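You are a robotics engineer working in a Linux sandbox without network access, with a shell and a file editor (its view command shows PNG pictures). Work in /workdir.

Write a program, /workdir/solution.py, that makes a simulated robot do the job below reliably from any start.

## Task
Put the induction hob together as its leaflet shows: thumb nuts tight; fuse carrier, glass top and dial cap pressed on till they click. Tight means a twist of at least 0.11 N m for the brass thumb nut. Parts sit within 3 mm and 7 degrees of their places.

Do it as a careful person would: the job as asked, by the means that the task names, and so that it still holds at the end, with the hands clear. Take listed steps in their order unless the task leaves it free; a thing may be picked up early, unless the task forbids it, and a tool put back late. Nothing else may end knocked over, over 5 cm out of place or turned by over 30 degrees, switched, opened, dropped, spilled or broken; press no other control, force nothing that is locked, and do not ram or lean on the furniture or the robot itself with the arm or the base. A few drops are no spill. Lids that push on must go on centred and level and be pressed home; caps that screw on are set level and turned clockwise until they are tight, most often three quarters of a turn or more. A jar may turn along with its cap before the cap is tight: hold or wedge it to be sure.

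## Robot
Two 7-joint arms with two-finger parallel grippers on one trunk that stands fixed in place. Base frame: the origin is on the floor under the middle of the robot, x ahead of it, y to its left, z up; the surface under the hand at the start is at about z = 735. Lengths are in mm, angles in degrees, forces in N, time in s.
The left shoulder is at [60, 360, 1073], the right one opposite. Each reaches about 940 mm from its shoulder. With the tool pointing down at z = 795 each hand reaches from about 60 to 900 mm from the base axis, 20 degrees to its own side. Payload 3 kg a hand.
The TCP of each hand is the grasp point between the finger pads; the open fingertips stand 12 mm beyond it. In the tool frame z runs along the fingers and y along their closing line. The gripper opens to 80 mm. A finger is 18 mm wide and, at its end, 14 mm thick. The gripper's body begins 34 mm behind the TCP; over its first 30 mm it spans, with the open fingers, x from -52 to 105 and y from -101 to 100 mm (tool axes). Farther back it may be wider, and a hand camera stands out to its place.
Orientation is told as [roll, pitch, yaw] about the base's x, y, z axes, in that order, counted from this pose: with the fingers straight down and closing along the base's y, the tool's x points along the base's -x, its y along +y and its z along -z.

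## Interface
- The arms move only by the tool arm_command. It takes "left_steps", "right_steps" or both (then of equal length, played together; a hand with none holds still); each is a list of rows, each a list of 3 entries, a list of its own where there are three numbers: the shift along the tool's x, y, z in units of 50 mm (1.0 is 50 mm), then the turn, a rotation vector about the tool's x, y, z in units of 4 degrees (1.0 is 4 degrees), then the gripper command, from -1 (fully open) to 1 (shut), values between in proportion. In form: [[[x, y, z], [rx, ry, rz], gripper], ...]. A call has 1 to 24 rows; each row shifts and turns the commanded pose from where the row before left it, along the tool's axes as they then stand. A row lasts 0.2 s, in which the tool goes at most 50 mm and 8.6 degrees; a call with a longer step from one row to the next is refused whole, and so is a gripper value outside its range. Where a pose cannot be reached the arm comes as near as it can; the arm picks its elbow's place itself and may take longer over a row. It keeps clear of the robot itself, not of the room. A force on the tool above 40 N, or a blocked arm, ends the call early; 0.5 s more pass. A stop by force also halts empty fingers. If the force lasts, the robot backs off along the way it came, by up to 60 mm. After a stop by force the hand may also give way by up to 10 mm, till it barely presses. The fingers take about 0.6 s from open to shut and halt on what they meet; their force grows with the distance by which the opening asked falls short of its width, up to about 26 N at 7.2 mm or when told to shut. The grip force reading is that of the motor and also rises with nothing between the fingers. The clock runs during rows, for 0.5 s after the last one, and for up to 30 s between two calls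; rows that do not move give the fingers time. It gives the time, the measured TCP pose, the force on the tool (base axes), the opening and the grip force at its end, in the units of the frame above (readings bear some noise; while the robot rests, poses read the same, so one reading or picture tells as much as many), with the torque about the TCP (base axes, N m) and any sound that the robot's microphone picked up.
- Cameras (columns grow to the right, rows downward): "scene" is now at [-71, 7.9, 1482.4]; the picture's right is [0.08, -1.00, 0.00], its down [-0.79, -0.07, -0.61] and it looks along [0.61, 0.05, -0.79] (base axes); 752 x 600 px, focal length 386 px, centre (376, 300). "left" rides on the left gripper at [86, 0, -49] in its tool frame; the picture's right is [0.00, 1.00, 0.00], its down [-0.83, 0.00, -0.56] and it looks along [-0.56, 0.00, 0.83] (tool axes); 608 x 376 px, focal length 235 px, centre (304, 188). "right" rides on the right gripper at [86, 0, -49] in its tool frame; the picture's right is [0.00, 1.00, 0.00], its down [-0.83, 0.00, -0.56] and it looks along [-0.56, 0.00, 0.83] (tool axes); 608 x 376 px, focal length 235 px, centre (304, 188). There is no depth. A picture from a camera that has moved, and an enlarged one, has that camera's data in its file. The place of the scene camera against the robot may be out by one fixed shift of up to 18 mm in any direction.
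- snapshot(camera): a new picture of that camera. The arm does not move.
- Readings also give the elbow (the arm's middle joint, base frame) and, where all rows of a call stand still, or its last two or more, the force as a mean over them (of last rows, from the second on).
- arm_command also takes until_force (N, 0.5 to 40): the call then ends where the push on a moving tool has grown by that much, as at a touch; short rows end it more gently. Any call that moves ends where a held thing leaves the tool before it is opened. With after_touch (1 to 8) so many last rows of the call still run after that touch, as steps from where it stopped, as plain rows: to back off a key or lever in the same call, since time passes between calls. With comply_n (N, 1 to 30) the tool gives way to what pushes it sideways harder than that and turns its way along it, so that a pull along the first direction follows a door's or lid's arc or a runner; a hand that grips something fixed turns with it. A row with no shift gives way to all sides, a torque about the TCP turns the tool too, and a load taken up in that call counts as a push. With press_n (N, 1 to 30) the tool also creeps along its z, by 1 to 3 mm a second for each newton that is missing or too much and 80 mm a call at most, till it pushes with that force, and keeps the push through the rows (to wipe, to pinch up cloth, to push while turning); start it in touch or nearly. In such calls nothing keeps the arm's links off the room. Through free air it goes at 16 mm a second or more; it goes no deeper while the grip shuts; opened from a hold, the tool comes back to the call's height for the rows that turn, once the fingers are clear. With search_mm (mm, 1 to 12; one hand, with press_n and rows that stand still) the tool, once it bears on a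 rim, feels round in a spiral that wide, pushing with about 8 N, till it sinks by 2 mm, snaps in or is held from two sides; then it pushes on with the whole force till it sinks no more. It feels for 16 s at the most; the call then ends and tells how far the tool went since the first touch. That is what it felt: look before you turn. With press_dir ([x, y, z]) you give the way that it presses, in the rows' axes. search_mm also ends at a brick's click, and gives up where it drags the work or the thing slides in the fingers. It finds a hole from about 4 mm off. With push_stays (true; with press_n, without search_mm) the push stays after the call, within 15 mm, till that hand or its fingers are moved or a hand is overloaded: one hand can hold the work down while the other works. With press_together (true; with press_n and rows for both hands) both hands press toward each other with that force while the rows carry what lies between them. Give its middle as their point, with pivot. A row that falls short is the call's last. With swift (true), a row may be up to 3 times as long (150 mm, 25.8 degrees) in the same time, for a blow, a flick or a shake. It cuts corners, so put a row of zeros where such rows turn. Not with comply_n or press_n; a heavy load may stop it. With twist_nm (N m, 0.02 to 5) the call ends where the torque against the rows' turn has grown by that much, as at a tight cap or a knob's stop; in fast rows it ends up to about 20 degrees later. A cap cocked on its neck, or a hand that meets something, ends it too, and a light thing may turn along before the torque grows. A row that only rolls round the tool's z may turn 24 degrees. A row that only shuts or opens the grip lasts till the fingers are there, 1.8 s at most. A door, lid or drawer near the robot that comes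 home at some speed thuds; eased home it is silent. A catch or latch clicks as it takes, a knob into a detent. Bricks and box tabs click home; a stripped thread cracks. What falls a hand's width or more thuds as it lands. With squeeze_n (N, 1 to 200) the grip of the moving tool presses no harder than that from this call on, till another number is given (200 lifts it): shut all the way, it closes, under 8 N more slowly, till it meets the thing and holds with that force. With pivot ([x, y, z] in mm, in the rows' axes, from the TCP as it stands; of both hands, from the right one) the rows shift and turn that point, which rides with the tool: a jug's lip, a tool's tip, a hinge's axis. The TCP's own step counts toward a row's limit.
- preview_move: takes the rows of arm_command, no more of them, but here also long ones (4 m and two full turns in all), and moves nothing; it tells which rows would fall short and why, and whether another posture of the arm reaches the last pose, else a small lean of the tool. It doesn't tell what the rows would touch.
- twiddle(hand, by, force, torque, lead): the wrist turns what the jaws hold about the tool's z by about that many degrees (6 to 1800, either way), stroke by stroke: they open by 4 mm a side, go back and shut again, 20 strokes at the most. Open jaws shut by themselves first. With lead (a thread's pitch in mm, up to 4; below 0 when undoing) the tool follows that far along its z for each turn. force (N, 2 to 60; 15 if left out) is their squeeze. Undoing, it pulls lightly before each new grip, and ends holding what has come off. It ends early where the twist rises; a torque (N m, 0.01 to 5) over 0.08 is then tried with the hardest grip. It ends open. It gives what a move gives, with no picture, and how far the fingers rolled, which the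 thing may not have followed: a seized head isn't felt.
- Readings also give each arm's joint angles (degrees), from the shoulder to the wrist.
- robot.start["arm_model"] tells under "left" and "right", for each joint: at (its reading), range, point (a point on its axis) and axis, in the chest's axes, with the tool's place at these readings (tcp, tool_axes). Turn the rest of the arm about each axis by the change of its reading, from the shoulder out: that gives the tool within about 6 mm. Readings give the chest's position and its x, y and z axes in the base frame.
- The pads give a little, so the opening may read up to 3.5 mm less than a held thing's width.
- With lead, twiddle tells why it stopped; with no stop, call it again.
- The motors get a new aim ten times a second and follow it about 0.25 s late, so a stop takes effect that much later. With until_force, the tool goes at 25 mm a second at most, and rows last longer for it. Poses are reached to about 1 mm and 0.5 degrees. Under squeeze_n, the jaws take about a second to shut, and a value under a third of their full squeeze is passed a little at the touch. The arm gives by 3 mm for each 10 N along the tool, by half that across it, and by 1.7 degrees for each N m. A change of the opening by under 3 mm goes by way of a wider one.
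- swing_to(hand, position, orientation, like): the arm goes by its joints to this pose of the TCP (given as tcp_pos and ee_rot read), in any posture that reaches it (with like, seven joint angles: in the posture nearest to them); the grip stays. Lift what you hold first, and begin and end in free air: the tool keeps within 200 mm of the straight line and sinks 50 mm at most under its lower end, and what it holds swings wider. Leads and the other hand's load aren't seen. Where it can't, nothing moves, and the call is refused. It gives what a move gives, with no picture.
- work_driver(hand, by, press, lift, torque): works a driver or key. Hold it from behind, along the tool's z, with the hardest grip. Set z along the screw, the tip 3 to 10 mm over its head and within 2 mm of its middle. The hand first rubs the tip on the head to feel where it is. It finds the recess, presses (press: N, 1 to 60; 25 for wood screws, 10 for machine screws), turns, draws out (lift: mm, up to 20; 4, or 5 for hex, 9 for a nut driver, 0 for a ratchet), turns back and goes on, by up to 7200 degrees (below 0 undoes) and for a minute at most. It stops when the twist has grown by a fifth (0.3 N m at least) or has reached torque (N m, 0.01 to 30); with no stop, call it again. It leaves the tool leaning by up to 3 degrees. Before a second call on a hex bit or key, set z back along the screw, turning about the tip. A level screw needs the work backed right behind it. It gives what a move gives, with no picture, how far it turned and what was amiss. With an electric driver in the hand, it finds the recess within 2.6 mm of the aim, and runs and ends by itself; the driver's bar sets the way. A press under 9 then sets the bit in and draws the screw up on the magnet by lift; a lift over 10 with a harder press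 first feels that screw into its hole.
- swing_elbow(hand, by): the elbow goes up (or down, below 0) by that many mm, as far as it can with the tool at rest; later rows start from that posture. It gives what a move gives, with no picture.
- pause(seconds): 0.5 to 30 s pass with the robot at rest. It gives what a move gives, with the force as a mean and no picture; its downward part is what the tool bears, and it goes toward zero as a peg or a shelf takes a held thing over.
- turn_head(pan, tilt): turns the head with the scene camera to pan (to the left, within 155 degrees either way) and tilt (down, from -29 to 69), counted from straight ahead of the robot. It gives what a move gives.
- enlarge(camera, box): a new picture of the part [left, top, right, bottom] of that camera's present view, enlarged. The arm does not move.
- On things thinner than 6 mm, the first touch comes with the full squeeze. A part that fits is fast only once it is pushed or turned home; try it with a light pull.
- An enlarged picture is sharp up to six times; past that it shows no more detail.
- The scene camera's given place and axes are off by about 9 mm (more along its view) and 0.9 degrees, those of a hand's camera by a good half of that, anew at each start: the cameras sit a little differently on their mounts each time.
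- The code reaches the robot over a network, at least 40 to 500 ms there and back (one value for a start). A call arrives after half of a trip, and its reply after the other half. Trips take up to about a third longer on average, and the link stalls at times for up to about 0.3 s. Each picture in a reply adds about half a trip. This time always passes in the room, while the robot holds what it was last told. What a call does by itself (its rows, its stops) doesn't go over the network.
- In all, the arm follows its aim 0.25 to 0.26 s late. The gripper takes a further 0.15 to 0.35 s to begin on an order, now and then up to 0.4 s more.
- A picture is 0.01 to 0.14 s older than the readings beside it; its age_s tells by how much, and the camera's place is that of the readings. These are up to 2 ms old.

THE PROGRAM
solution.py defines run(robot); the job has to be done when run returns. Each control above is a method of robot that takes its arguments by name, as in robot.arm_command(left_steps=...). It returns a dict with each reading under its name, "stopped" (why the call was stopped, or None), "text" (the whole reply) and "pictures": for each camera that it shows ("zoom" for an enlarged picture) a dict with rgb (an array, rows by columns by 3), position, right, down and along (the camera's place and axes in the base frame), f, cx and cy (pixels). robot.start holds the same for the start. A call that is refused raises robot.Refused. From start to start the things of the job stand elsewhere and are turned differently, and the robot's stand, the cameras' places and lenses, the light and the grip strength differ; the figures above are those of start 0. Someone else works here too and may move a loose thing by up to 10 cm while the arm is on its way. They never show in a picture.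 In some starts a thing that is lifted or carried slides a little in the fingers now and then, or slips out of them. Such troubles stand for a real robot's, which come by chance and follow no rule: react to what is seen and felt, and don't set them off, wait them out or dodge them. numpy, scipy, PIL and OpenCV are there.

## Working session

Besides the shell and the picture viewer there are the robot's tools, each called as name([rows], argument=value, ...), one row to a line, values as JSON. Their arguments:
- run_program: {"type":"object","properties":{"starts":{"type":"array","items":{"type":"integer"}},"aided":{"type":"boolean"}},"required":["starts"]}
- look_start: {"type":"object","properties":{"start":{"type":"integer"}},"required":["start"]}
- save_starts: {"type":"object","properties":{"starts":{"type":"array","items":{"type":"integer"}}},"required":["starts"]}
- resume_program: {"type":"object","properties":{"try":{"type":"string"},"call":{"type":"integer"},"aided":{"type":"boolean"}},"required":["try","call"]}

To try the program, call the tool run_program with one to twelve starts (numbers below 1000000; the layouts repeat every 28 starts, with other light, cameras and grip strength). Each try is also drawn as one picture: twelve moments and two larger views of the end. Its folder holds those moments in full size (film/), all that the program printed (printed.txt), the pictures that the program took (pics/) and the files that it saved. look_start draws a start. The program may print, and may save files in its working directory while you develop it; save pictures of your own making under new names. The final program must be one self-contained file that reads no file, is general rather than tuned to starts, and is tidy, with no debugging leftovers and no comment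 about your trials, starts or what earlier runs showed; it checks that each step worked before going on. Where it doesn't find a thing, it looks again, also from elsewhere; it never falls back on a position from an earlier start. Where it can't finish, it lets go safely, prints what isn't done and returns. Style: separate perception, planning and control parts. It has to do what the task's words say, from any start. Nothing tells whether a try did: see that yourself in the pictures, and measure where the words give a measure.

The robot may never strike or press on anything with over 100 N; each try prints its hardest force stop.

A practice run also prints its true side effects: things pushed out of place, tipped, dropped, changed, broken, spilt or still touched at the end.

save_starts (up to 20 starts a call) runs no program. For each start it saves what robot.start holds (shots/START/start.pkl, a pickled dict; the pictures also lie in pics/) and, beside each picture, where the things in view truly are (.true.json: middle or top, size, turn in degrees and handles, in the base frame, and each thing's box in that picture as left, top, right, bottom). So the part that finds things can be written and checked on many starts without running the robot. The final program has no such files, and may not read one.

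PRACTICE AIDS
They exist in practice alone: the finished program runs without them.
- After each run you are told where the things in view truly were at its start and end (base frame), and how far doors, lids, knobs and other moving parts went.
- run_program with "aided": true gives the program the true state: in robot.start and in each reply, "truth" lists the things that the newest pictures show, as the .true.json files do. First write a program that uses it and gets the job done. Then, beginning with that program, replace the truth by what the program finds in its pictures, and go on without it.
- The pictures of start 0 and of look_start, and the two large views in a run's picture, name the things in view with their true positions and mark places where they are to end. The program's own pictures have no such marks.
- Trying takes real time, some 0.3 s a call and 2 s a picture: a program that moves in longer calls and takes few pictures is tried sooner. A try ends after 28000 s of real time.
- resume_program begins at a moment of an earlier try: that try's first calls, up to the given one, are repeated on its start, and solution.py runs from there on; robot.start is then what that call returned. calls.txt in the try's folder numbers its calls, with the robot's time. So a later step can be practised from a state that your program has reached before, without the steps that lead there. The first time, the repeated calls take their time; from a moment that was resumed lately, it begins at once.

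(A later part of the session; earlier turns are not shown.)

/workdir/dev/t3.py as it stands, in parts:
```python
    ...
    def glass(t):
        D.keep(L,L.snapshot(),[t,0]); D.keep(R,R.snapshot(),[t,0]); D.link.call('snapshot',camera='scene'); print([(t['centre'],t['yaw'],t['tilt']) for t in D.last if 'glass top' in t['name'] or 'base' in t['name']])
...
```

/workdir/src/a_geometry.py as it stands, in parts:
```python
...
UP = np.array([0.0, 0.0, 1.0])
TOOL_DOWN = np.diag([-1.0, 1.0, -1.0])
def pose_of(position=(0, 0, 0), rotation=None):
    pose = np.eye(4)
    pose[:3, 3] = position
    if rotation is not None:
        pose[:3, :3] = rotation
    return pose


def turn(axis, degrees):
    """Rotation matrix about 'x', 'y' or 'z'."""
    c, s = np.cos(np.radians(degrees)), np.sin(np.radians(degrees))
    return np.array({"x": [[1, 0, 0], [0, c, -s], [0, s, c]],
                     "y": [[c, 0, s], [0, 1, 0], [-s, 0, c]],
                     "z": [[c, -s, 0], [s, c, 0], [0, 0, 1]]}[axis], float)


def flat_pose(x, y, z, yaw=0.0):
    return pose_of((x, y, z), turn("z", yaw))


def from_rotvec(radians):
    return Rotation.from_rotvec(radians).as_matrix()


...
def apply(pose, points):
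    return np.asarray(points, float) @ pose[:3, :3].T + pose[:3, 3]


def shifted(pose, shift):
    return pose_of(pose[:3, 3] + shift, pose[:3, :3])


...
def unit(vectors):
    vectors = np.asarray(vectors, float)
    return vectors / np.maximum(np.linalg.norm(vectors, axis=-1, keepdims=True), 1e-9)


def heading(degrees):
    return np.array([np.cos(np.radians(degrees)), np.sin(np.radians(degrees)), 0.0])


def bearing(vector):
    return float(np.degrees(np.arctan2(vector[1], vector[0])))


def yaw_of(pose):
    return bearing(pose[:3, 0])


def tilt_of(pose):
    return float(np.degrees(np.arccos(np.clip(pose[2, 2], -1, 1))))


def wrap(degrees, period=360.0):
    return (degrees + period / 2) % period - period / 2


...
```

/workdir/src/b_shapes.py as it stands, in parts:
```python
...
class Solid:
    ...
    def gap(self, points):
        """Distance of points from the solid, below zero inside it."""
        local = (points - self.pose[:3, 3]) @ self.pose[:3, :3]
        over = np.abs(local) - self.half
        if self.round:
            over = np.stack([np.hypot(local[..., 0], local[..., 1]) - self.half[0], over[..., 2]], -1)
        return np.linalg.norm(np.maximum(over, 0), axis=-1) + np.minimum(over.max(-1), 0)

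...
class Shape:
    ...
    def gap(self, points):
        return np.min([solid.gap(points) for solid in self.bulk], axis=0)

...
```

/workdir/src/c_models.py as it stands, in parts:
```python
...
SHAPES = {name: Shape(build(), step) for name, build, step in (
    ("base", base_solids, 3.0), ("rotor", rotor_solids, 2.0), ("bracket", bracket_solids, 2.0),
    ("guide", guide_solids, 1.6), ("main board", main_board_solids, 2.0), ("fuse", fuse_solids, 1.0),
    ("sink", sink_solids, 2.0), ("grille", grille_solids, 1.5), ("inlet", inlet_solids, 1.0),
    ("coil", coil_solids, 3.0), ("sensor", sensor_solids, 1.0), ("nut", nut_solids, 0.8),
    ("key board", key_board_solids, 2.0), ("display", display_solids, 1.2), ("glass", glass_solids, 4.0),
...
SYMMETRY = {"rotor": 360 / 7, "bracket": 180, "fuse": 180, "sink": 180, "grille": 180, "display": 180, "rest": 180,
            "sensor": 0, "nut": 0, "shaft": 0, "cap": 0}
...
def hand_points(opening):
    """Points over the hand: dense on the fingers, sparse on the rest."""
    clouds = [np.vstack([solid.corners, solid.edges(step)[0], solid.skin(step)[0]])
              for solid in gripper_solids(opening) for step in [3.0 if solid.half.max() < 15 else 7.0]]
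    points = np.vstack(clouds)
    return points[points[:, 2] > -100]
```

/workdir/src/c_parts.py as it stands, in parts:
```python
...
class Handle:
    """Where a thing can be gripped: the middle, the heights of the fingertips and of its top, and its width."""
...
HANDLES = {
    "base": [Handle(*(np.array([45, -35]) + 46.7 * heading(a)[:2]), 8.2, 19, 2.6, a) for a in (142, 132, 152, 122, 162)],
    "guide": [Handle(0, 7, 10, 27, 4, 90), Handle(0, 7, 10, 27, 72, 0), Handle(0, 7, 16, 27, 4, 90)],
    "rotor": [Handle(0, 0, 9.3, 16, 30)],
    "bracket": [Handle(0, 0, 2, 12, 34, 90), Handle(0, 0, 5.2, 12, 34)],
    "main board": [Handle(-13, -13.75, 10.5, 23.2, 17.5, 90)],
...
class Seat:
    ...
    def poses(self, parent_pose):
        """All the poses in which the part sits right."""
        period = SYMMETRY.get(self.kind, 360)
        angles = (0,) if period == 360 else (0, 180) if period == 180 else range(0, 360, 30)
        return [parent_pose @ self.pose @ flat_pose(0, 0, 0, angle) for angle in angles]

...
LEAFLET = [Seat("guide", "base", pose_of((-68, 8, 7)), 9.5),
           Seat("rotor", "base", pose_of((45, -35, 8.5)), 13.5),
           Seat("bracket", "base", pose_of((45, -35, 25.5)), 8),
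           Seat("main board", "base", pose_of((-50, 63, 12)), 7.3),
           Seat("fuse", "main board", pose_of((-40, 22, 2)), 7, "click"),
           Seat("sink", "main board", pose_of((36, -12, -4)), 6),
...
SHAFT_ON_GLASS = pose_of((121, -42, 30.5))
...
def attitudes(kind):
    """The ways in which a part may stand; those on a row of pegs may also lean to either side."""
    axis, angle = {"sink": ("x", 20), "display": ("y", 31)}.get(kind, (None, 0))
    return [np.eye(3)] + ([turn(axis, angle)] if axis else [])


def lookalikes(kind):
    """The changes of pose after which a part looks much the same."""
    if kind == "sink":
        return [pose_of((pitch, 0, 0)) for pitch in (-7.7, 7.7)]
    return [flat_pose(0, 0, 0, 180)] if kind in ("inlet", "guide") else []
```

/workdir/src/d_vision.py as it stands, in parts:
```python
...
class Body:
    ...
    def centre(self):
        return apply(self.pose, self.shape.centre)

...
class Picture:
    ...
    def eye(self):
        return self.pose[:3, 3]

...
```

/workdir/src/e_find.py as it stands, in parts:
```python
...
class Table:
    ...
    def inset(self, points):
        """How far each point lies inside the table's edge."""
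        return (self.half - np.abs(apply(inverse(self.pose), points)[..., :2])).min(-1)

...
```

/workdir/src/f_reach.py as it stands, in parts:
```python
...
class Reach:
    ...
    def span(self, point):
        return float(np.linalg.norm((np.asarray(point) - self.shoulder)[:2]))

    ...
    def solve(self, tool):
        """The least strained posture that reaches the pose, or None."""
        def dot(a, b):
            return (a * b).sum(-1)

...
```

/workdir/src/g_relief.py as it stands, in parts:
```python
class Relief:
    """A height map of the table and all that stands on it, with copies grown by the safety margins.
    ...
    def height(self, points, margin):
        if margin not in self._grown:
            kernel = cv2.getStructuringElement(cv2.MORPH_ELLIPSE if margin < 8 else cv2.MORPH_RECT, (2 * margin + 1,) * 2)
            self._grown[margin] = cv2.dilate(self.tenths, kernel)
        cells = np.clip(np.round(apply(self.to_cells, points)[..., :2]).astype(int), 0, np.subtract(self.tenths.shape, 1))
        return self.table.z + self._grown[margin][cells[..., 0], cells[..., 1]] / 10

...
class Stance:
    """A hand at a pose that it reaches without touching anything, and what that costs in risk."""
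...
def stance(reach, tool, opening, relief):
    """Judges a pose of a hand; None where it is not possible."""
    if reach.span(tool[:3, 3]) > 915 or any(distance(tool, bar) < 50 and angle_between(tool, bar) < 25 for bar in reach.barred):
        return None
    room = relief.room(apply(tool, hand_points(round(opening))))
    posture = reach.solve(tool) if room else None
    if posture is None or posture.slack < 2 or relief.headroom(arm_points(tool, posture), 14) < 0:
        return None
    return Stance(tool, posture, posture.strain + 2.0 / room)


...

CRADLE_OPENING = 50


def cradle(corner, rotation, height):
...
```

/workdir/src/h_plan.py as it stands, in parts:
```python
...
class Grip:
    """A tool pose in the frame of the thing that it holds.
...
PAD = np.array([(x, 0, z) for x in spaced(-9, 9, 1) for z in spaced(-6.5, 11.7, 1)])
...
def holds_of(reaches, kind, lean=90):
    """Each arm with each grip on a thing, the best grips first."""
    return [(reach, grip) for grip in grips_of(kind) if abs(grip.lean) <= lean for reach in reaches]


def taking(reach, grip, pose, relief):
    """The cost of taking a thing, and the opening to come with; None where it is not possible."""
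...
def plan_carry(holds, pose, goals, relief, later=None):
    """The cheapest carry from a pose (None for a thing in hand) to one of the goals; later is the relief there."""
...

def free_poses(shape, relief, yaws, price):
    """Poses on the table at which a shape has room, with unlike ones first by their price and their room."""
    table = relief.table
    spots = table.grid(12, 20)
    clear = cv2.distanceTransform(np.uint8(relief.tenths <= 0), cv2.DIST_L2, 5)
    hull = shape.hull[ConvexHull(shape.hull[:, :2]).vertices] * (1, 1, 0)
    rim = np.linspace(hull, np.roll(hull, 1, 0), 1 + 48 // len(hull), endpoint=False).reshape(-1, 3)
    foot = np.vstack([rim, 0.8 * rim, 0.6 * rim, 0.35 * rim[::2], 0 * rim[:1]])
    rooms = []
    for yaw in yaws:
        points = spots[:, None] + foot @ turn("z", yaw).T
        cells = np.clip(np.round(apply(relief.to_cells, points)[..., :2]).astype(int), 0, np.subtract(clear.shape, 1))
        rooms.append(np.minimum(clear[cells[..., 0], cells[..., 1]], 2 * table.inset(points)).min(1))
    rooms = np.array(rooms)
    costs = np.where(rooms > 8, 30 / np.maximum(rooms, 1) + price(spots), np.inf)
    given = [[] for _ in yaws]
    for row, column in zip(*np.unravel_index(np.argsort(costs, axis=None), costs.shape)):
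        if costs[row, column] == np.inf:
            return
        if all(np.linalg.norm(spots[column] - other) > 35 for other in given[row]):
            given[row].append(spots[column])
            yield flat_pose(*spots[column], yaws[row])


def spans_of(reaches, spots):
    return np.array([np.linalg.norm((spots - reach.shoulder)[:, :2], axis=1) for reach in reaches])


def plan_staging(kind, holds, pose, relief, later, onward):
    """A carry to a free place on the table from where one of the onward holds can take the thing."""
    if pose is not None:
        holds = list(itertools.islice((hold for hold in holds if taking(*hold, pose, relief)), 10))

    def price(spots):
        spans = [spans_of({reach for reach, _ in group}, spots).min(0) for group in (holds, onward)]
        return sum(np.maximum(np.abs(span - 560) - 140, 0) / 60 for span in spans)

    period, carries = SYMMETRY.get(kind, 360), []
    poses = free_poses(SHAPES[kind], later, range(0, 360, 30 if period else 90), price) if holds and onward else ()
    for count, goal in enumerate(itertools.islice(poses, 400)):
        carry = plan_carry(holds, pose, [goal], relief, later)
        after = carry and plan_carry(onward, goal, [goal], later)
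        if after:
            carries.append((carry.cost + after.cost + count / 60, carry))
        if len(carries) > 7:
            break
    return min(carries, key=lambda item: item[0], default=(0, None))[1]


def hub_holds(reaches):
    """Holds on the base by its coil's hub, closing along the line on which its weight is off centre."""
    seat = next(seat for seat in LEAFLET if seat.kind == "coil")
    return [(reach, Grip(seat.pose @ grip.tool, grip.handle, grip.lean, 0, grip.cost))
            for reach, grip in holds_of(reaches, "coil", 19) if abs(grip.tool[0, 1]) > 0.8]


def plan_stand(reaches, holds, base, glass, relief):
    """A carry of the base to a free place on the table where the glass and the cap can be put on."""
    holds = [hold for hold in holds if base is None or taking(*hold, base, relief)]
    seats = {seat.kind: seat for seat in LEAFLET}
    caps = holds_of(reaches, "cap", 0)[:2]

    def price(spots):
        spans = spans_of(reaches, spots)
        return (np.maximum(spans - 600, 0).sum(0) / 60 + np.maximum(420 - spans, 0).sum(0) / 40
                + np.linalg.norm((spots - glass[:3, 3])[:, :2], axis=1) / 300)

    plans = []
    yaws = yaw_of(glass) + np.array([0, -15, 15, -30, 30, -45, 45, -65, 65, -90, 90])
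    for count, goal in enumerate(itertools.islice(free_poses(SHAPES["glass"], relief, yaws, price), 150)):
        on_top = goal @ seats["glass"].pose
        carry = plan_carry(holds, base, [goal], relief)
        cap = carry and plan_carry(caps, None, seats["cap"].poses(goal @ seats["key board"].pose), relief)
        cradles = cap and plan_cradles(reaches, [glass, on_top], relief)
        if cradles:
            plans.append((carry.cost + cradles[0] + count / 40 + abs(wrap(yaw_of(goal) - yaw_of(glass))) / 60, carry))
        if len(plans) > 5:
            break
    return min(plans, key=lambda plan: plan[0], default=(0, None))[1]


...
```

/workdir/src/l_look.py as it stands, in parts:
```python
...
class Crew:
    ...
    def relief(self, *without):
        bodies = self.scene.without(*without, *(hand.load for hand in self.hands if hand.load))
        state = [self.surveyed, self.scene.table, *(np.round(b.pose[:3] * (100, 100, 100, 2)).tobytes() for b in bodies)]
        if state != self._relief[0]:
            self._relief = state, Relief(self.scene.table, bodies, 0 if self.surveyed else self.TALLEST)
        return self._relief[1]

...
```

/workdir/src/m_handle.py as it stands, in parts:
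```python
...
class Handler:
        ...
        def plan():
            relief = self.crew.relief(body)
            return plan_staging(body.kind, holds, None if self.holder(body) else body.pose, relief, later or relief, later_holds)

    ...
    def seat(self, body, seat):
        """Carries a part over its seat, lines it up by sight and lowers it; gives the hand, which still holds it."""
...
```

```bash
cd /workdir; cat > dev/ed.py <<'E'
import re
def sub(f,a,b,n=1):
    p='/workdir/src/'+f if '/' not in f else '/workdir/'+f
    s=open(p).read(); assert s.count(a)>=1,(f,a); open(p,'w').write(s.replace(a,b) if n==0 else s.replace(a,b,n))
def put(f,name,new):
    """replace def/class `name` (with its decorators; 'Class.method' for methods) by new text"""
    import ast
    p='/workdir/src/'+f; s=open(p).read(); body=ast.parse(s).body
    for part in name.split('.'):
        node=next(x for x in body if getattr(x,'name',None)==part); body=node.body
    a=min([node.lineno]+[d.lineno for d in node.decorator_list])-1; L=s.split('\n'); b=node.end_lineno
    if not new:
        while b<len(L) and not L[b].strip(): b+=1
    open(p,'w').write('\n'.join(L[:a]+(new.strip('\n').split('\n') if new else [])+L[b:]))
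E
python3 - <<'E'
exec(open('/workdir/dev/ed.py').read())
put('c_parts.py','lookalikes','''
def filled(kind, frame, step=1.0):
    """A grid of points along a frame's axes, and which of them lie in the thing."""
    hull = SHAPES[kind].hull @ frame
    grid = np.stack(np.meshgrid(*map(spaced, hull.min(0), hull.max(0), [step] * 3), indexing="ij"), -1)
    return grid, SHAPES[kind].gap(grid @ frame.T) < 0.3


def attitude_of(up):
    """The least rotation that makes this direction of a thing point up."""
    axis = np.cross(up, UP)
    return from_rotvec((unit(axis) if axis.any() else heading(0)) * np.arctan2(np.linalg.norm(axis), up[2]))


@functools.lru_cache(maxsize=None)
def tumbles(kind):
    """All attitudes in which a part can come to rest after a fall; round ones lie with their x axis level."""
    grid, inside = filled(kind, np.eye(3))
    hull, found = SHAPES[kind].hull - grid[inside].mean(0), list(attitudes(kind))
    ways = np.array([heading(angle) for angle in range(0, 360, 15)])
    for plane in ConvexHull(hull).equations:
        up = -plane[:3].round(3)
        points = hull @ attitude_of(up).T
        foot = points[points[:, 2] < points[:, 2].min() + 0.3]
        steady = (foot @ ways.T).max(0).min() > -0.09 * points[:, 2].min()
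        if SYMMETRY.get(kind, 360) < 90:
            up = np.array([0, np.hypot(*up[:2]), up[2]])
        twins = [up, up * (-1, -1, 1)] if kind in SYMMETRY else [up]
        if kind in ("nut", "grille"):
            twins += [-twin for twin in twins]
        if steady and all(other[2] @ twin < 0.97 for other in found for twin in twins):
            found.append(attitude_of(up))
    return found


def tipped(pose):
    return tilt_of(pose) > 40


def lookalikes(kind):
    """The changes of pose after which a part looks much the same."""
    if kind == "sink":
        return [pose_of((pitch, 0, 0)) for pitch in (-7.7, 7.7)]
    return [flat_pose(0, 0, 0, 180)] if kind in ("inlet", "guide") else []
''')
E
cat > tmp/a.py <<'E'
exec(open('/workdir/dev/core.py').read())
for k in HANDLES:
    if k!='base':
        t=time.time(); print(k,[a[2].round(2).tolist() for a in tumbles(k)],round(time.time()-t,1))
E
python3 tmp/a.py
```

```text
guide [[0.0, 0.0, 1.0], [0.0, -1.0, 0.0], [-1.0, 0.0, 0.0], [1.0, 0.0, 0.0], [0.0, 0.86, -0.5]] 0.0
rotor [[0.0, 0.0, 1.0], [0.0, 0.0, -1.0]] 0.6
bracket [[0.0, 0.0, 1.0], [0.11, -0.99, 0.0], [0.0, 0.0, -1.0]] 0.0
main board [[0.0, 0.0, 1.0], [0.0, -0.11, -0.99]] 0.7
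fuse [[0.0, 0.0, 1.0], [-0.0, -1.0, 0.0], [1.0, 0.0, 0.0], [0.0, -0.05, -1.0]] 0.0
sink [[0.0, 0.0, 1.0], [0.0, 0.34, 0.94], [0.0, 0.0, -1.0], [-1.0, 0.0, 0.01], [-0.0, -1.0, 0.0]] 0.1
grille [[0.0, 0.0, 1.0], [-0.0, -1.0, 0.0], [1.0, 0.0, 0.0]] 0.0
inlet [[0.0, 0.0, 1.0], [0.0, 1.0, 0.0], [-1.0, 0.0, 0.0], [-0.0, -1.0, 0.0], [1.0, 0.0, 0.0], [0.0, -0.1, -0.99]] 0.0
coil [[0.0, 0.0, 1.0], [0.0, 0.0, -1.0]] 2.0
sensor [[0.0, 0.0, 1.0], [0.0, 1.0, 0.0], [0.0, 0.92, 0.4], [0.0, 0.0, -1.0]] 0.0
nut [[0.0, 0.0, 1.0], [0.0, 1.0, 0.0]] 0.0
key board [[0.0, 0.0, 1.0], [-0.92, 0.0, -0.4], [0.0, -0.25, -0.97], [0.92, 0.0, -0.4], [-0.28, -0.21, -0.94], [0.28, -0.21, -0.94]] 0.1
display [[0.0, 0.0, 1.0], [-0.52, 0.0, 0.86], [-0.0, -0.85, 0.53], [0.0, 0.0, -1.0], [-0.0, 1.0, 0.0], [1.0, 0.0, 0.0]] 0.0
cap [[0.0, 0.0, 1.0], [0.0, 1.0, 0.0], [0.0, 0.0, -1.0]] 0.0
```

```bash
cd /workdir; python3 - <<'E'
exec(open('/workdir/dev/ed.py').read())
put('c_parts.py','filled','')
put('c_parts.py','tumbles','''
def twins(kind, up):
    """The directions of a part that look like this one when they point up."""
    return [up, up * (-1, -1, 1)] if kind in SYMMETRY else [up]


@functools.lru_cache(maxsize=None)
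def tumbles(kind):
    """All attitudes in which a part can come to rest after a fall; round ones lie with their x axis level."""
    shape, found = SHAPES[kind], attitudes(kind)
    grid = np.stack(np.meshgrid(*map(spaced, shape.low, shape.high, [1.5] * 3)), -1).reshape(-1, 3)
    hull = np.vstack([solid.corners for solid in shape.bulk]) - grid[shape.gap(grid) < 0.4].mean(0)
    ways = np.array([heading(angle) for angle in range(0, 360, 15)])
    for plane in ConvexHull(hull).equations:
        up = -plane[:3].round(3)
        points = hull @ attitude_of(up).T
        foot = points[points[:, 2] < points[:, 2].min() + 0.3]
        steady = (foot @ ways.T).max(0).min() > -0.09 * points[:, 2].min()
        if SYMMETRY.get(kind, 360) < 90:
            up = np.array([0, np.hypot(*up[:2]), up[2]])
        same = twins(kind, up) + (twins(kind, -up) if kind in ("nut", "grille") else [])
        if steady and all(other[2] @ twin < 0.97 for other in found for twin in same):
            found.append(attitude_of(up))
    return found


def resting_ups(kind):
    """Each direction of a part that can point up while it lies at rest."""
    return sorted({tuple(twin.round(2)) for attitude in tumbles(kind) for twin in twins(kind, attitude[2])})


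def nearest_up(kind, pose):
    return max(resting_ups(kind), key=lambda up: pose[2, :3] @ up)
''')
# ---- planning
put('g_relief.py','cradle','''
def cradle(half, corner, rotation, height):
    """The tool's pose, in a box's frame, at which its open pads straddle a corner down to that height."""
    pads = sorted((np.array(list(itertools.product((-9, 9), (side * CRADLE_OPENING / 2,), (-6.5, 11.5)))) @ rotation.T
                   for side in (1, -1)), key=lambda pad: -corner[0] * pad[:, 0].mean())
    x, y = (corner[k] * (half[k] - (corner[k] * pads[k][:, k]).min()) for k in (0, 1))
    tips = [pads[k][(corner[k] * pads[k][:, k] + 0.01 * pads[k][:, 2]).argmin(), 2] for k in (0, 1)]
    return pose_of((x, y, height - np.mean(tips)), rotation)
''')
put('g_relief.py','plan_cradles','''
def plan_cradles(reaches, kind, poses, relief):
    """The cheapest two grips, at opposite corners, that hold the glass or the base at all the poses: (cost, grips) or None."""
    half, rim = SHAPES[kind].high, RIMS[kind]

    def options(reach, corner):
        corners = [apply(pose, np.multiply(corner + (0,), half)) for pose in poses]
        farthest = int(np.argmax([reach.span(point) for point in corners]))
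        outward = bearing(corners[farthest] - reach.shoulder) - yaw_of(poses[farthest])
        inward = bearing(corner) + 180
        found = []
        ways = (outward, outward + wrap(inward - outward) / 2)
        for depth, camera, lean, towards in itertools.product((20, 11.5), (0, 180), (0, 9, 18, 27), ways):
            cost = lean / 25 + camera / 120 + (20 - depth) / 10
            if any(option[0] < cost + 0.4 for option in found):
                continue
            off = np.radians(towards - inward)
            if (lean == 0 and towards != outward) or lean * abs(np.sin(off)) > 15 or lean * np.cos(off) < -7:
                continue
            leaning = turn("z", towards) @ turn("y", -lean) @ turn("z", -towards)
            grip = cradle(half, corner, leaning @ turn("z", inward + camera) @ TOOL_DOWN, rim - depth)
            stances = []
            for pose in poses:
                stances.append(stance(reach, shifted(pose @ grip, -6 * pose[:3, :3] @ heading(inward)), CRADLE_OPENING, relief))
                if stances[-1] is None or reach.solve(pose @ grip) is None:
                    break
            else:
                if np.ptp([s.posture.joints[6] for s in stances]) < 170:
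                    found.append((max(s.cost for s in stances) + cost, grip, stances))
        return min(found, key=lambda option: option[0], default=None)

    plans = []
    for corner in itertools.product((1, -1), repeat=2):
        left = options(reaches[0], corner)
        right = left and options(reaches[1], (-corner[0], -corner[1]))
        if right and all(map(arms_apart, left[2], right[2])):
            plans.append((left[0] + right[0], (left[1], right[1])))
    return min(plans, key=lambda plan: plan[0], default=None)
''')
sub('g_relief.py','CRADLE_OPENING = 50\n','CRADLE_OPENING = 50\nRIMS = {"glass": 30.5, "base": 44.0}\n')
sub('g_relief.py','return Stance(tool, posture, posture.strain + 2.0 / room)','return Stance(tool, posture, posture.strain + 2.0 / room + max(0.0, 340 - reach.span(tool[:3, 3])) / 30)')
put('h_plan.py','hub_holds','')
put('h_plan.py','plan_stand','''
def plan_stand(reaches, base, glass, relief):
    """A free place on the table to which both hands can carry the base, and where glass and cap can be put on."""
    seats = {seat.kind: seat for seat in LEAFLET}
    caps, bare = holds_of(reaches, "cap", 0)[:8], Relief(relief.table, [body for body in relief.bodies if body.kind != "glass"])

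    def price(spots):
        spans = spans_of(reaches, spots)
        return (np.maximum(spans - 600, 0).sum(0) / 60 + np.maximum(420 - spans, 0).sum(0) / 40
                + np.linalg.norm((spots - glass[:3, 3])[:, :2], axis=1) / 300)

    plans = []
    yaws = yaw_of(glass) + np.array([0, -15, 15, -30, 30, -45, 45, -65, 65, -90, 90])
    for count, goal in enumerate(itertools.islice(free_poses(SHAPES["glass"].hull, relief, yaws, price), 200)):
        on_top = goal @ seats["glass"].pose
        cap = plan_carry(caps, None, seats["cap"].poses(on_top @ SHAFT_ON_GLASS), relief)
        first = cap and plan_cradles(reaches, "base", [base, goal], relief)
        second = first and plan_cradles(reaches, "glass", [glass, on_top], bare)
        if second:
            plans.append((first[0] + second[0] + count / 40 + abs(wrap(yaw_of(goal) - yaw_of(glass))) / 60, goal))
        if len(plans) > 5:
            break
    return min(plans, key=lambda plan: plan[0], default=(0, None))[1]
''')
sub('h_plan.py','def free_poses(shape, relief, yaws, price):\n    """Poses on the table at which a shape has room','def free_poses(hull, relief, yaws, price):\n    """Poses on the table at which a hull has room')
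sub('h_plan.py','hull = shape.hull[ConvexHull(shape.hull[:, :2]).vertices] * (1, 1, 0)','hull = hull[ConvexHull(hull[:, :2]).vertices] * (1, 1, 0)')
put('h_plan.py','plan_staging','''
def plan_staging(kind, holds, pose, relief, later, onward, attitude=np.eye(3)):
    """A carry to a free place on the table from where one of the onward holds can take the thing."""
    if pose is not None:
        holds = list(itertools.islice((hold for hold in holds if taking(*hold, pose, relief)), 10))

    def price(spots):
        spans = [spans_of({reach for reach, _ in group}, spots).min(0) for group in (holds, onward)]
        return sum(np.maximum(np.abs(span - 560) - 140, 0) / 60 for span in spans) + 40 / later.table.inset(spots).clip(1)

    lying, carries = pose_of((0, 0, -(SHAPES[kind].hull @ attitude[2]).min()), attitude), []
    yaws = range(0, 360, 90 if SYMMETRY.get(kind) == 0 and attitude[2, 2] == 1 else 30)
    places = free_poses(apply(lying, SHAPES[kind].hull), later, yaws, price) if holds and onward else ()
    for count, place in enumerate(itertools.islice(places, 400)):
        goal = place @ lying
        carry = plan_carry(holds, pose, [goal], relief, later)
        after = carry and plan_carry(onward, goal, [goal], later)
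        if after:
            carries.append((carry.cost + after.cost + count / 60, carry))
        if len(carries) > 7:
            break
    return min(carries, key=lambda item: item[0], default=(0, None))[1]


@functools.lru_cache(maxsize=None)
def turning_grips(kind, before, after):
    """Grips on a part that keep the hand off the table whichever of two of its directions points up."""
    shape, ups, found = SHAPES[kind], np.array([before, after]), []
    for axis in np.flatnonzero(np.abs(ups).max(0) < 0.15):
        frame = np.roll(np.eye(3), axis - 1, 0)
        hull = shape.hull @ frame
        low, high = hull.min(0), hull.max(0)
        width = high[1] - low[1]
        if width > 74:
            continue
        grid = np.stack(np.meshgrid(*(np.arange(low[k] - 26, high[k] + 26, 0.5) for k in (0, 2)), indexing="ij"), -1)
        face = np.all([shape.gap(np.insert(grid, 1, y, -1) @ frame.T) < 0 for y in (low[1] + 0.25, high[1] - 0.25)], 0)
        spots = grid[24:-24:3, 24:-24:3].reshape(-1, 2)
        places = np.insert(spots, 1, (low[1] + high[1]) / 2, 1) @ frame.T
        hand = hand_points(round(width + 6))
        for side, angle in itertools.product((0, 180), np.arange(0, 360, 5)):
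            rotation = frame @ turn("y", angle) @ turn("z", side)
            sunk = (hand @ rotation.T @ ups.T - 0.04 * np.abs(hand[:, :1])).min(0) - (shape.hull @ ups.T).min(0)
            clear = np.all(places @ ups.T + sunk > 1.2, 1) & np.all(ups @ rotation[:, 2] < -0.4)
            pad = (PAD[(np.abs(PAD[:, 0]) < 8) & (np.abs(PAD[:, 2] - 2.6) < 8)] @ rotation.T @ frame)[:, ::2]
            cells = np.round((spots[clear, None] + pad - grid[0, 0]) / 0.5).astype(int)
            share = face[cells[..., 0], cells[..., 1]].sum(1) / min(face.sum() / 4, 200)
            if share.max(initial=0) > 0.22:
                tool = pose_of(places[clear][(share - np.linalg.norm(places[clear] - shape.centre, axis=1) / 100).argmax()], rotation)
                if shape.gap(apply(tool, hand)).min() > 1:
                    cost = 0.5 / min(share.max(), 1) + 2 * (1 + (ups @ rotation[:, 2]).mean())
                    found.append(Grip(tool, Handle(0, 0, shape.centre[2], shape.high[2], width), 0, 0, cost))
    return sorted(found, key=lambda grip: grip.cost)


@functools.lru_cache(maxsize=None)
def turnings(kind, before, goes):
    """The first goes that set a tipped part upright within so many: the grips for each, and the attitude to let go in.

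    The part may be let go while it still leans, if it then falls the right way.
    """
    found = []
    for after in resting_ups(kind):
        angle = np.degrees(np.arccos(np.clip(np.dot(unit(before), unit(after)), -1, 1)))
        if 20 < angle < 125 and (after[2] > 0.75 or (goes > 1 and turnings(kind, after, goes - 1))):
            for short in (0, 6, 12, 17):
                up = from_rotvec(np.radians(short) * unit(np.cross(after, before))) @ unit(after)
                grips = turning_grips(kind, before, tuple(up.round(3)))
                found += [(grips[0].cost + short / 15, grips, attitude_of(up))] if grips else []
    return [option[1:] for option in sorted(found, key=lambda option: option[0])]


def plan_righting(reaches, body, relief):
    """A carry that turns a tipped part nearer to upright, or else brings it to where that can be done."""
    def holds(grips):
        return [(reach, grip) for grip in grips for reach in reaches]

    up = nearest_up(body.kind, body.pose)
    options = next(filter(None, (turnings(body.kind, up, goes) for goes in (1, 2, 3))), [])
    plans = [(holds(grips), holds(grips), attitude) for grips, attitude in options]
    plans += [(holds(turning_grips(body.kind, up, up)), holds(grips), attitude_of(unit(up))) for grips, _ in options[:2]]
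    return next(filter(None, (plan_staging(body.kind, now, body.pose, relief, relief, then, attitude)
                              for now, then, attitude in plans)), None)
''')
E
cat > tmp/a.py <<'E'
exec(open('/workdir/dev/core.py').read())
for k in HANDLES:
    if k in('base','coil'): continue
    t=time.time(); out=[]
    for a in tumbles(k):
        if a[2,2]>.75: continue
        up=nearest_up(k,pose_of(rotation=a))
        g,o=next(((g,o) for g in(1,2,3) if (o:=turnings(k,up,g))),(0,None))
        out.append(f'{np.round(up,1)}: '+(f'{g} ({len(o)}) to {o[0][1][2].round(2)} n{len(o[0][0])} c{o[0][0][0].cost:.1f}' if g else 'NO'))
    print(k,*out,round(time.time()-t,1),sep='\n   ')
E
python3 tmp/a.py
```

```text
guide
   [-0.   0.9 -0.5]: NO
   [ 0. -1.  0.]: NO
   [-1.  0.  0.]: 1 (2) to [-0.21  0.    0.98] n8 c2.2
   [1. 0. 0.]: 1 (2) to [0.21 0.   0.98] n7 c2.2
   3.8
rotor
   [ 0.  0. -1.]: NO
   0.1
bracket
   [ 0.1 -1.   0. ]: NO
   [ 0.  0. -1.]: NO
   0.0
main board
   [ 0.  -0.1 -1. ]: NO
   0.1
fuse
   [ 0.  0. -1.]: 2 (12) to [1. 0. 0.] n4 c1.4
   [-0. -1.  0.]: 1 (2) to [-0.   -0.21  0.98] n3 c1.8
   [1. 0. 0.]: 1 (4) to [0. 0. 1.] n4 c1.4
   2.3
sink
   [ 0.  0. -1.]: 2 (16) to [0. 1. 0.] n5 c1.1
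   [-1.  0.  0.]: 1 (4) to [0. 0. 1.] n7 c1.5
   [-0. -1.  0.]: 1 (10) to [-0.   -0.34  0.94] n16 c0.9
   9.7
grille
   [-0.  1.  0.]: 1 (4) to [0. 0. 1.] n11 c1.2
   [-1.  0.  0.]: 2 (8) to [-0. -1.  0.] n7 c2.6
   4.6
inlet
   [-1.  0.  0.]: 1 (4) to [0. 0. 1.] n5 c1.2
   [-0.  1.  0.]: 1 (3) to [0.   0.21 0.98] n7 c1.1
   [ 0.  -0.1 -1. ]: 2 (14) to [1. 0. 0.] n4 c1.2
   [1. 0. 0.]: 1 (4) to [0. 0. 1.] n5 c1.2
   [ 0. -1.  0.]: 1 (4) to [-0.   -0.1   0.99] n6 c1.3
   4.3
sensor
   [0. 1. 0.]: 1 (3) to [0.   0.1  0.99] n1 c1.2
   [0.  0.9 0.4]: 1 (4) to [0. 0. 1.] n11 c0.8
   [ 0.  0. -1.]: 2 (4) to [ 0.   -0.98 -0.21] n1 c2.3
   3.1
nut
   [0. 1. 0.]: 1 (2) to [0.   0.29 0.96] n5 c1.1
   0.2
key board
   [-0.9  0.  -0.4]: NO
   [ 0.  -0.2 -1. ]: NO
   [ 0.9  0.  -0.4]: NO
   [-0.3 -0.2 -0.9]: NO
   [ 0.3 -0.2 -0.9]: NO
   0.0
display
   [-0.  -0.8  0.5]: 1 (4) to [0. 0. 1.] n17 c0.8
   [ 0.  0. -1.]: 2 (13) to [-0. -1.  0.] n3 c1.9
   [-0.  1.  0.]: 1 (4) to [0. 0. 1.] n4 c1.2
   [1. 0. 0.]: 1 (7) to [0.52 0.   0.86] n14 c0.9
   7.1
cap
   [0. 1. 0.]: 1 (3) to [0.   0.21 0.98] n6 c1.0
   [ 0.  0. -1.]: 2 (6) to [ 0.   -0.99 -0.1 ] n4 c1.4
   1.7
```

```bash
cd /workdir; python3 - <<'E'
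exec(open('/workdir/dev/ed.py').read())
put('c_parts.py','tumbles','''
@functools.lru_cache(maxsize=None)
def balanced(kind):
    """The corners of a part, counted from the middle of its bulk."""
    shape = SHAPES[kind]
    grid = np.stack(np.meshgrid(*map(spaced, shape.low, shape.high, [1.5] * 3)), -1).reshape(-1, 3)
    return np.vstack([solid.corners for solid in shape.bulk]) - grid[shape.gap(grid) < 0.4].mean(0)


def steadiness(kind, up, way):
    """How far a part at rest may be leant that way, and still fall back."""
    heights = balanced(kind) @ unit(up)
    foot = balanced(kind)[heights < heights.min() + 0.3]
    return float(np.degrees(np.arctan2((foot @ way).max(), -heights.min())))


@functools.lru_cache(maxsize=None)
def tumbles(kind):
    """All attitudes in which a part can come to rest after a fall; round ones lie with their x axis level."""
    found = attitudes(kind)
    for plane in ConvexHull(balanced(kind)).equations:
        up = -plane[:3].round(3)
        if min(steadiness(kind, up, heading(angle) @ attitude_of(up)) for angle in range(0, 360, 15)) > 5:
            if SYMMETRY.get(kind, 360) < 90:
                up = np.array([0, np.hypot(*up[:2]), up[2]])
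            same = twins(kind, up) + (twins(kind, -up) if kind in ("nut", "grille") else [])
            if all(other[2] @ twin < 0.97 for other in found for twin in same):
                found.append(attitude_of(up))
    return found
''')
put('h_plan.py','turning_grips','''
@functools.lru_cache(maxsize=None)
def clamping_faces(kind, axis):
    """Where the pads can bear when they close along one of a part's axes.

    Gives a frame with its y along that axis, a grid across it, and for each pair of faces their two heights
    and a map: 1 where both bear, and far below 0 where something stands in the way.
    """
    shape, frame, pairs = SHAPES[kind], np.roll(np.eye(3), axis - 1, 0), []
    grid = np.stack(np.meshgrid(*(np.arange(v.min() - 28, v.max() + 28, 0.5) for v in (shape.hull @ frame).T[::2]), indexing="ij"), -1)

    def gap(height):
        return shape.gap(np.insert(grid, 1, height, -1) @ frame.T)

    for low, high in {(round(c[:, axis].min(), 1), round(c[:, axis].max(), 1)) for c in (shape.hull, shape.bulk[0].corners)}:
        if high - low < 74:
            in_way = np.min([gap(y) for y in (low - 2, low - 8, high + 2, high + 8)], 0) < 1.5
            pairs.append((low, high, (np.maximum(gap(low + 0.25), gap(high - 0.25)) < 0) - 1000 * in_way))
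    return frame, grid, pairs


@functools.lru_cache(maxsize=None)
def turning_grips(kind, before, after):
    """Grips on a part that keep the hand off the table whichever of two of its directions points up."""
    shape, ups, found = SHAPES[kind], np.array([before, after]), []
    for axis in np.flatnonzero(np.abs(ups).max(0) < 0.15):
        frame, grid, pairs = clamping_faces(kind, axis)
        spots = grid[32:-32:3, 32:-32:3].reshape(-1, 2)
        for (low, high, face), side, angle in itertools.product(pairs, (0, 180), range(0, 360, 5)):
            rotation, hand = frame @ turn("y", angle) @ turn("z", side), hand_points(round(high - low + 6))
            places = np.insert(spots, 1, (low + high) / 2, 1) @ frame.T
            sunk = (hand @ rotation.T @ ups.T - 0.04 * np.abs(hand[:, :1])).min(0) - (shape.hull @ ups.T).min(0)
            clear = np.all(places @ ups.T + sunk > 1.2, 1) & np.all(ups @ rotation[:, 2] < -0.4)
            cells = np.round((spots[clear, None] + (PAD @ rotation.T @ frame)[:, ::2] - grid[0, 0]) / 0.5).astype(int)
            shares = face[cells[..., 0], cells[..., 1]].sum(1) / min((face > 0).sum() / 4, 250)
            if shares.max(initial=0) > 0.25:
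                best = (np.minimum(shares, 1) - np.linalg.norm(places[clear] - shape.centre, axis=1) / 100).argmax()
                tool, cost = pose_of(places[clear][best], rotation), 0.5 / min(shares[best], 1) + 2 + (ups @ rotation[:, 2]).sum()
                if shares[best] > 0.2 and shape.gap(apply(tool, hand)).min() > 1:
                    found.append(Grip(tool, Handle(0, 0, shape.centre[2], shape.high[2], high - low), 0, 0, cost))
    return sorted(found, key=lambda grip: grip.cost)
''')
sub('h_plan.py','''            for short in (0, 6, 12, 17):
                up = from_rotvec(np.radians(short) * unit(np.cross(after, before))) @ unit(after)
                grips = turning_grips(kind, before, tuple(up.round(3)))
                found += [(grips[0].cost + short / 15, grips, attitude_of(up))] if grips else []''','''            axis = unit(np.cross(after, before))
            for share in (0, 0.3, 0.5, 0.7):
                short = share * min(steadiness(kind, after, np.cross(unit(after), axis)), angle)
                up = from_rotvec(np.radians(short) * axis) @ unit(after)
                grips = turning_grips(kind, before, tuple(up.round(3)))
                found += [(grips[0].cost + short / 40 + share, grips, attitude_of(up))] if grips else []''')
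E
python3 tmp/a.py | tr -d '\n' | sed 's/   / /g' | fold -w 2000
```

```text
guide [-0. 0.9 -0.5]: 1 (1) to [0. 0.59 0.8 ] n3 c1.4 [ 0. -1.  0.]: 2 (8) to [1. 0. 0.] n4 c1.4 [-1.  0.  0.]: 1 (3) to [-0.38  0.  0.93] n6 c1.9 [1. 0. 0.]: 1 (3) to [0.38 0. 0.93] n6 c1.9 13.7rotor [ 0.  0. -1.]: NO 0.5bracket [ 0.1 -1. 0. ]: NO [ 0.  0. -1.]: NO 0.2main board [ 0.  -0.1 -1. ]: NO 0.2fuse [ 0.  0. -1.]: 2 (14) to [1. 0. 0.] n3 c1.5 [-0. -1.  0.]: 1 (3) to [-0. -0.28  0.96] n5 c1.4 [1. 0. 0.]: 1 (4) to [0. 0. 1.] n3 c1.5 2.7sink [ 0.  0. -1.]: 2 (16) to [-0. -1.  0.] n5 c1.2 [-1.  0.  0.]: 1 (4) to [0. 0. 1.] n7 c1.6 [-0. -1.  0.]: 1 (9) to [-0. -0.34  0.94] n15 c0.9 9.3grille [-0.  1.  0.]: 1 (4) to [0. 0. 1.] n19 c1.1 [-1.  0.  0.]: 2 (8) to [-0. -1.  0.] n2 c2.5 13.4inlet [-1.  0.  0.]: 1 (4) to [0. 0. 1.] n4 c1.3 [-0.  1.  0.]: 1 (3) to [0. 0.25 0.97] n8 c1.0 [ 0.  -0.1 -1. ]: 2 (15) to [1. 0. 0.] n4 c1.3 [1. 0. 0.]: 1 (4) to [0. 0. 1.] n4 c1.2 [ 0. -1.  0.]: 1 (3) to [-0. -0.26  0.97] n9 c0.9 6.0sensor [0. 1. 0.]: 1 (3) to [0. 0.18 0.98] n6 c1.0 [0.  0.9 0.4]: 1 (4) to [0. 0. 1.] n11 c0.8 [ 0.  0. -1.]: 2 (5) to [ 0. -0.97 -0.26] n4 c1.3 3.3nut [0. 1. 0.]: 1 (3) to [0. 0.29 0.96] n5 c1.0 0.6key board [-0.9  0.  -0.4]: NO [ 0.  -0.2 -1. ]: NO [ 0.9  0.  -0.4]: NO [-0.3 -0.2 -0.9]: NO [ 0.3 -0.2 -0.9]: NO 0.2display [-0.  -0.8  0.5]: 1 (4) to [0. 0. 1.] n17 c0.8 [ 0.  0. -1.]: 2 (14) to [-0. -1.  0.] n3 c1.9 [-0.  1.  0.]: 1 (4) to [0. 0. 1.] n4 c1.3 [1. 0. 0.]: 1 (5) to [0.52 0. 0.86] n13 c0.9 8.5cap [0. 1. 0.]: 1 (3) to [0. 0.33 0.94] n11 c0.9 [ 0.  0. -1.]: 2 (6) to [ 0. -0.99 -0.12] n4 c1.3 2.5/workdir/src/h_plan.py:216: RuntimeWarning: divide by zero encountered in divide
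  shares = face[cells[..., 0], cells[..., 1]].sum(1) / min((face > 0).sum() / 4, 250)
/workdir/src/h_plan.py:216: RuntimeWarning: invalid value encountered in divide
  shares = face[cells[..., 0], cells[..., 1]].sum(1) / min((face > 0).sum() / 4, 250)
```

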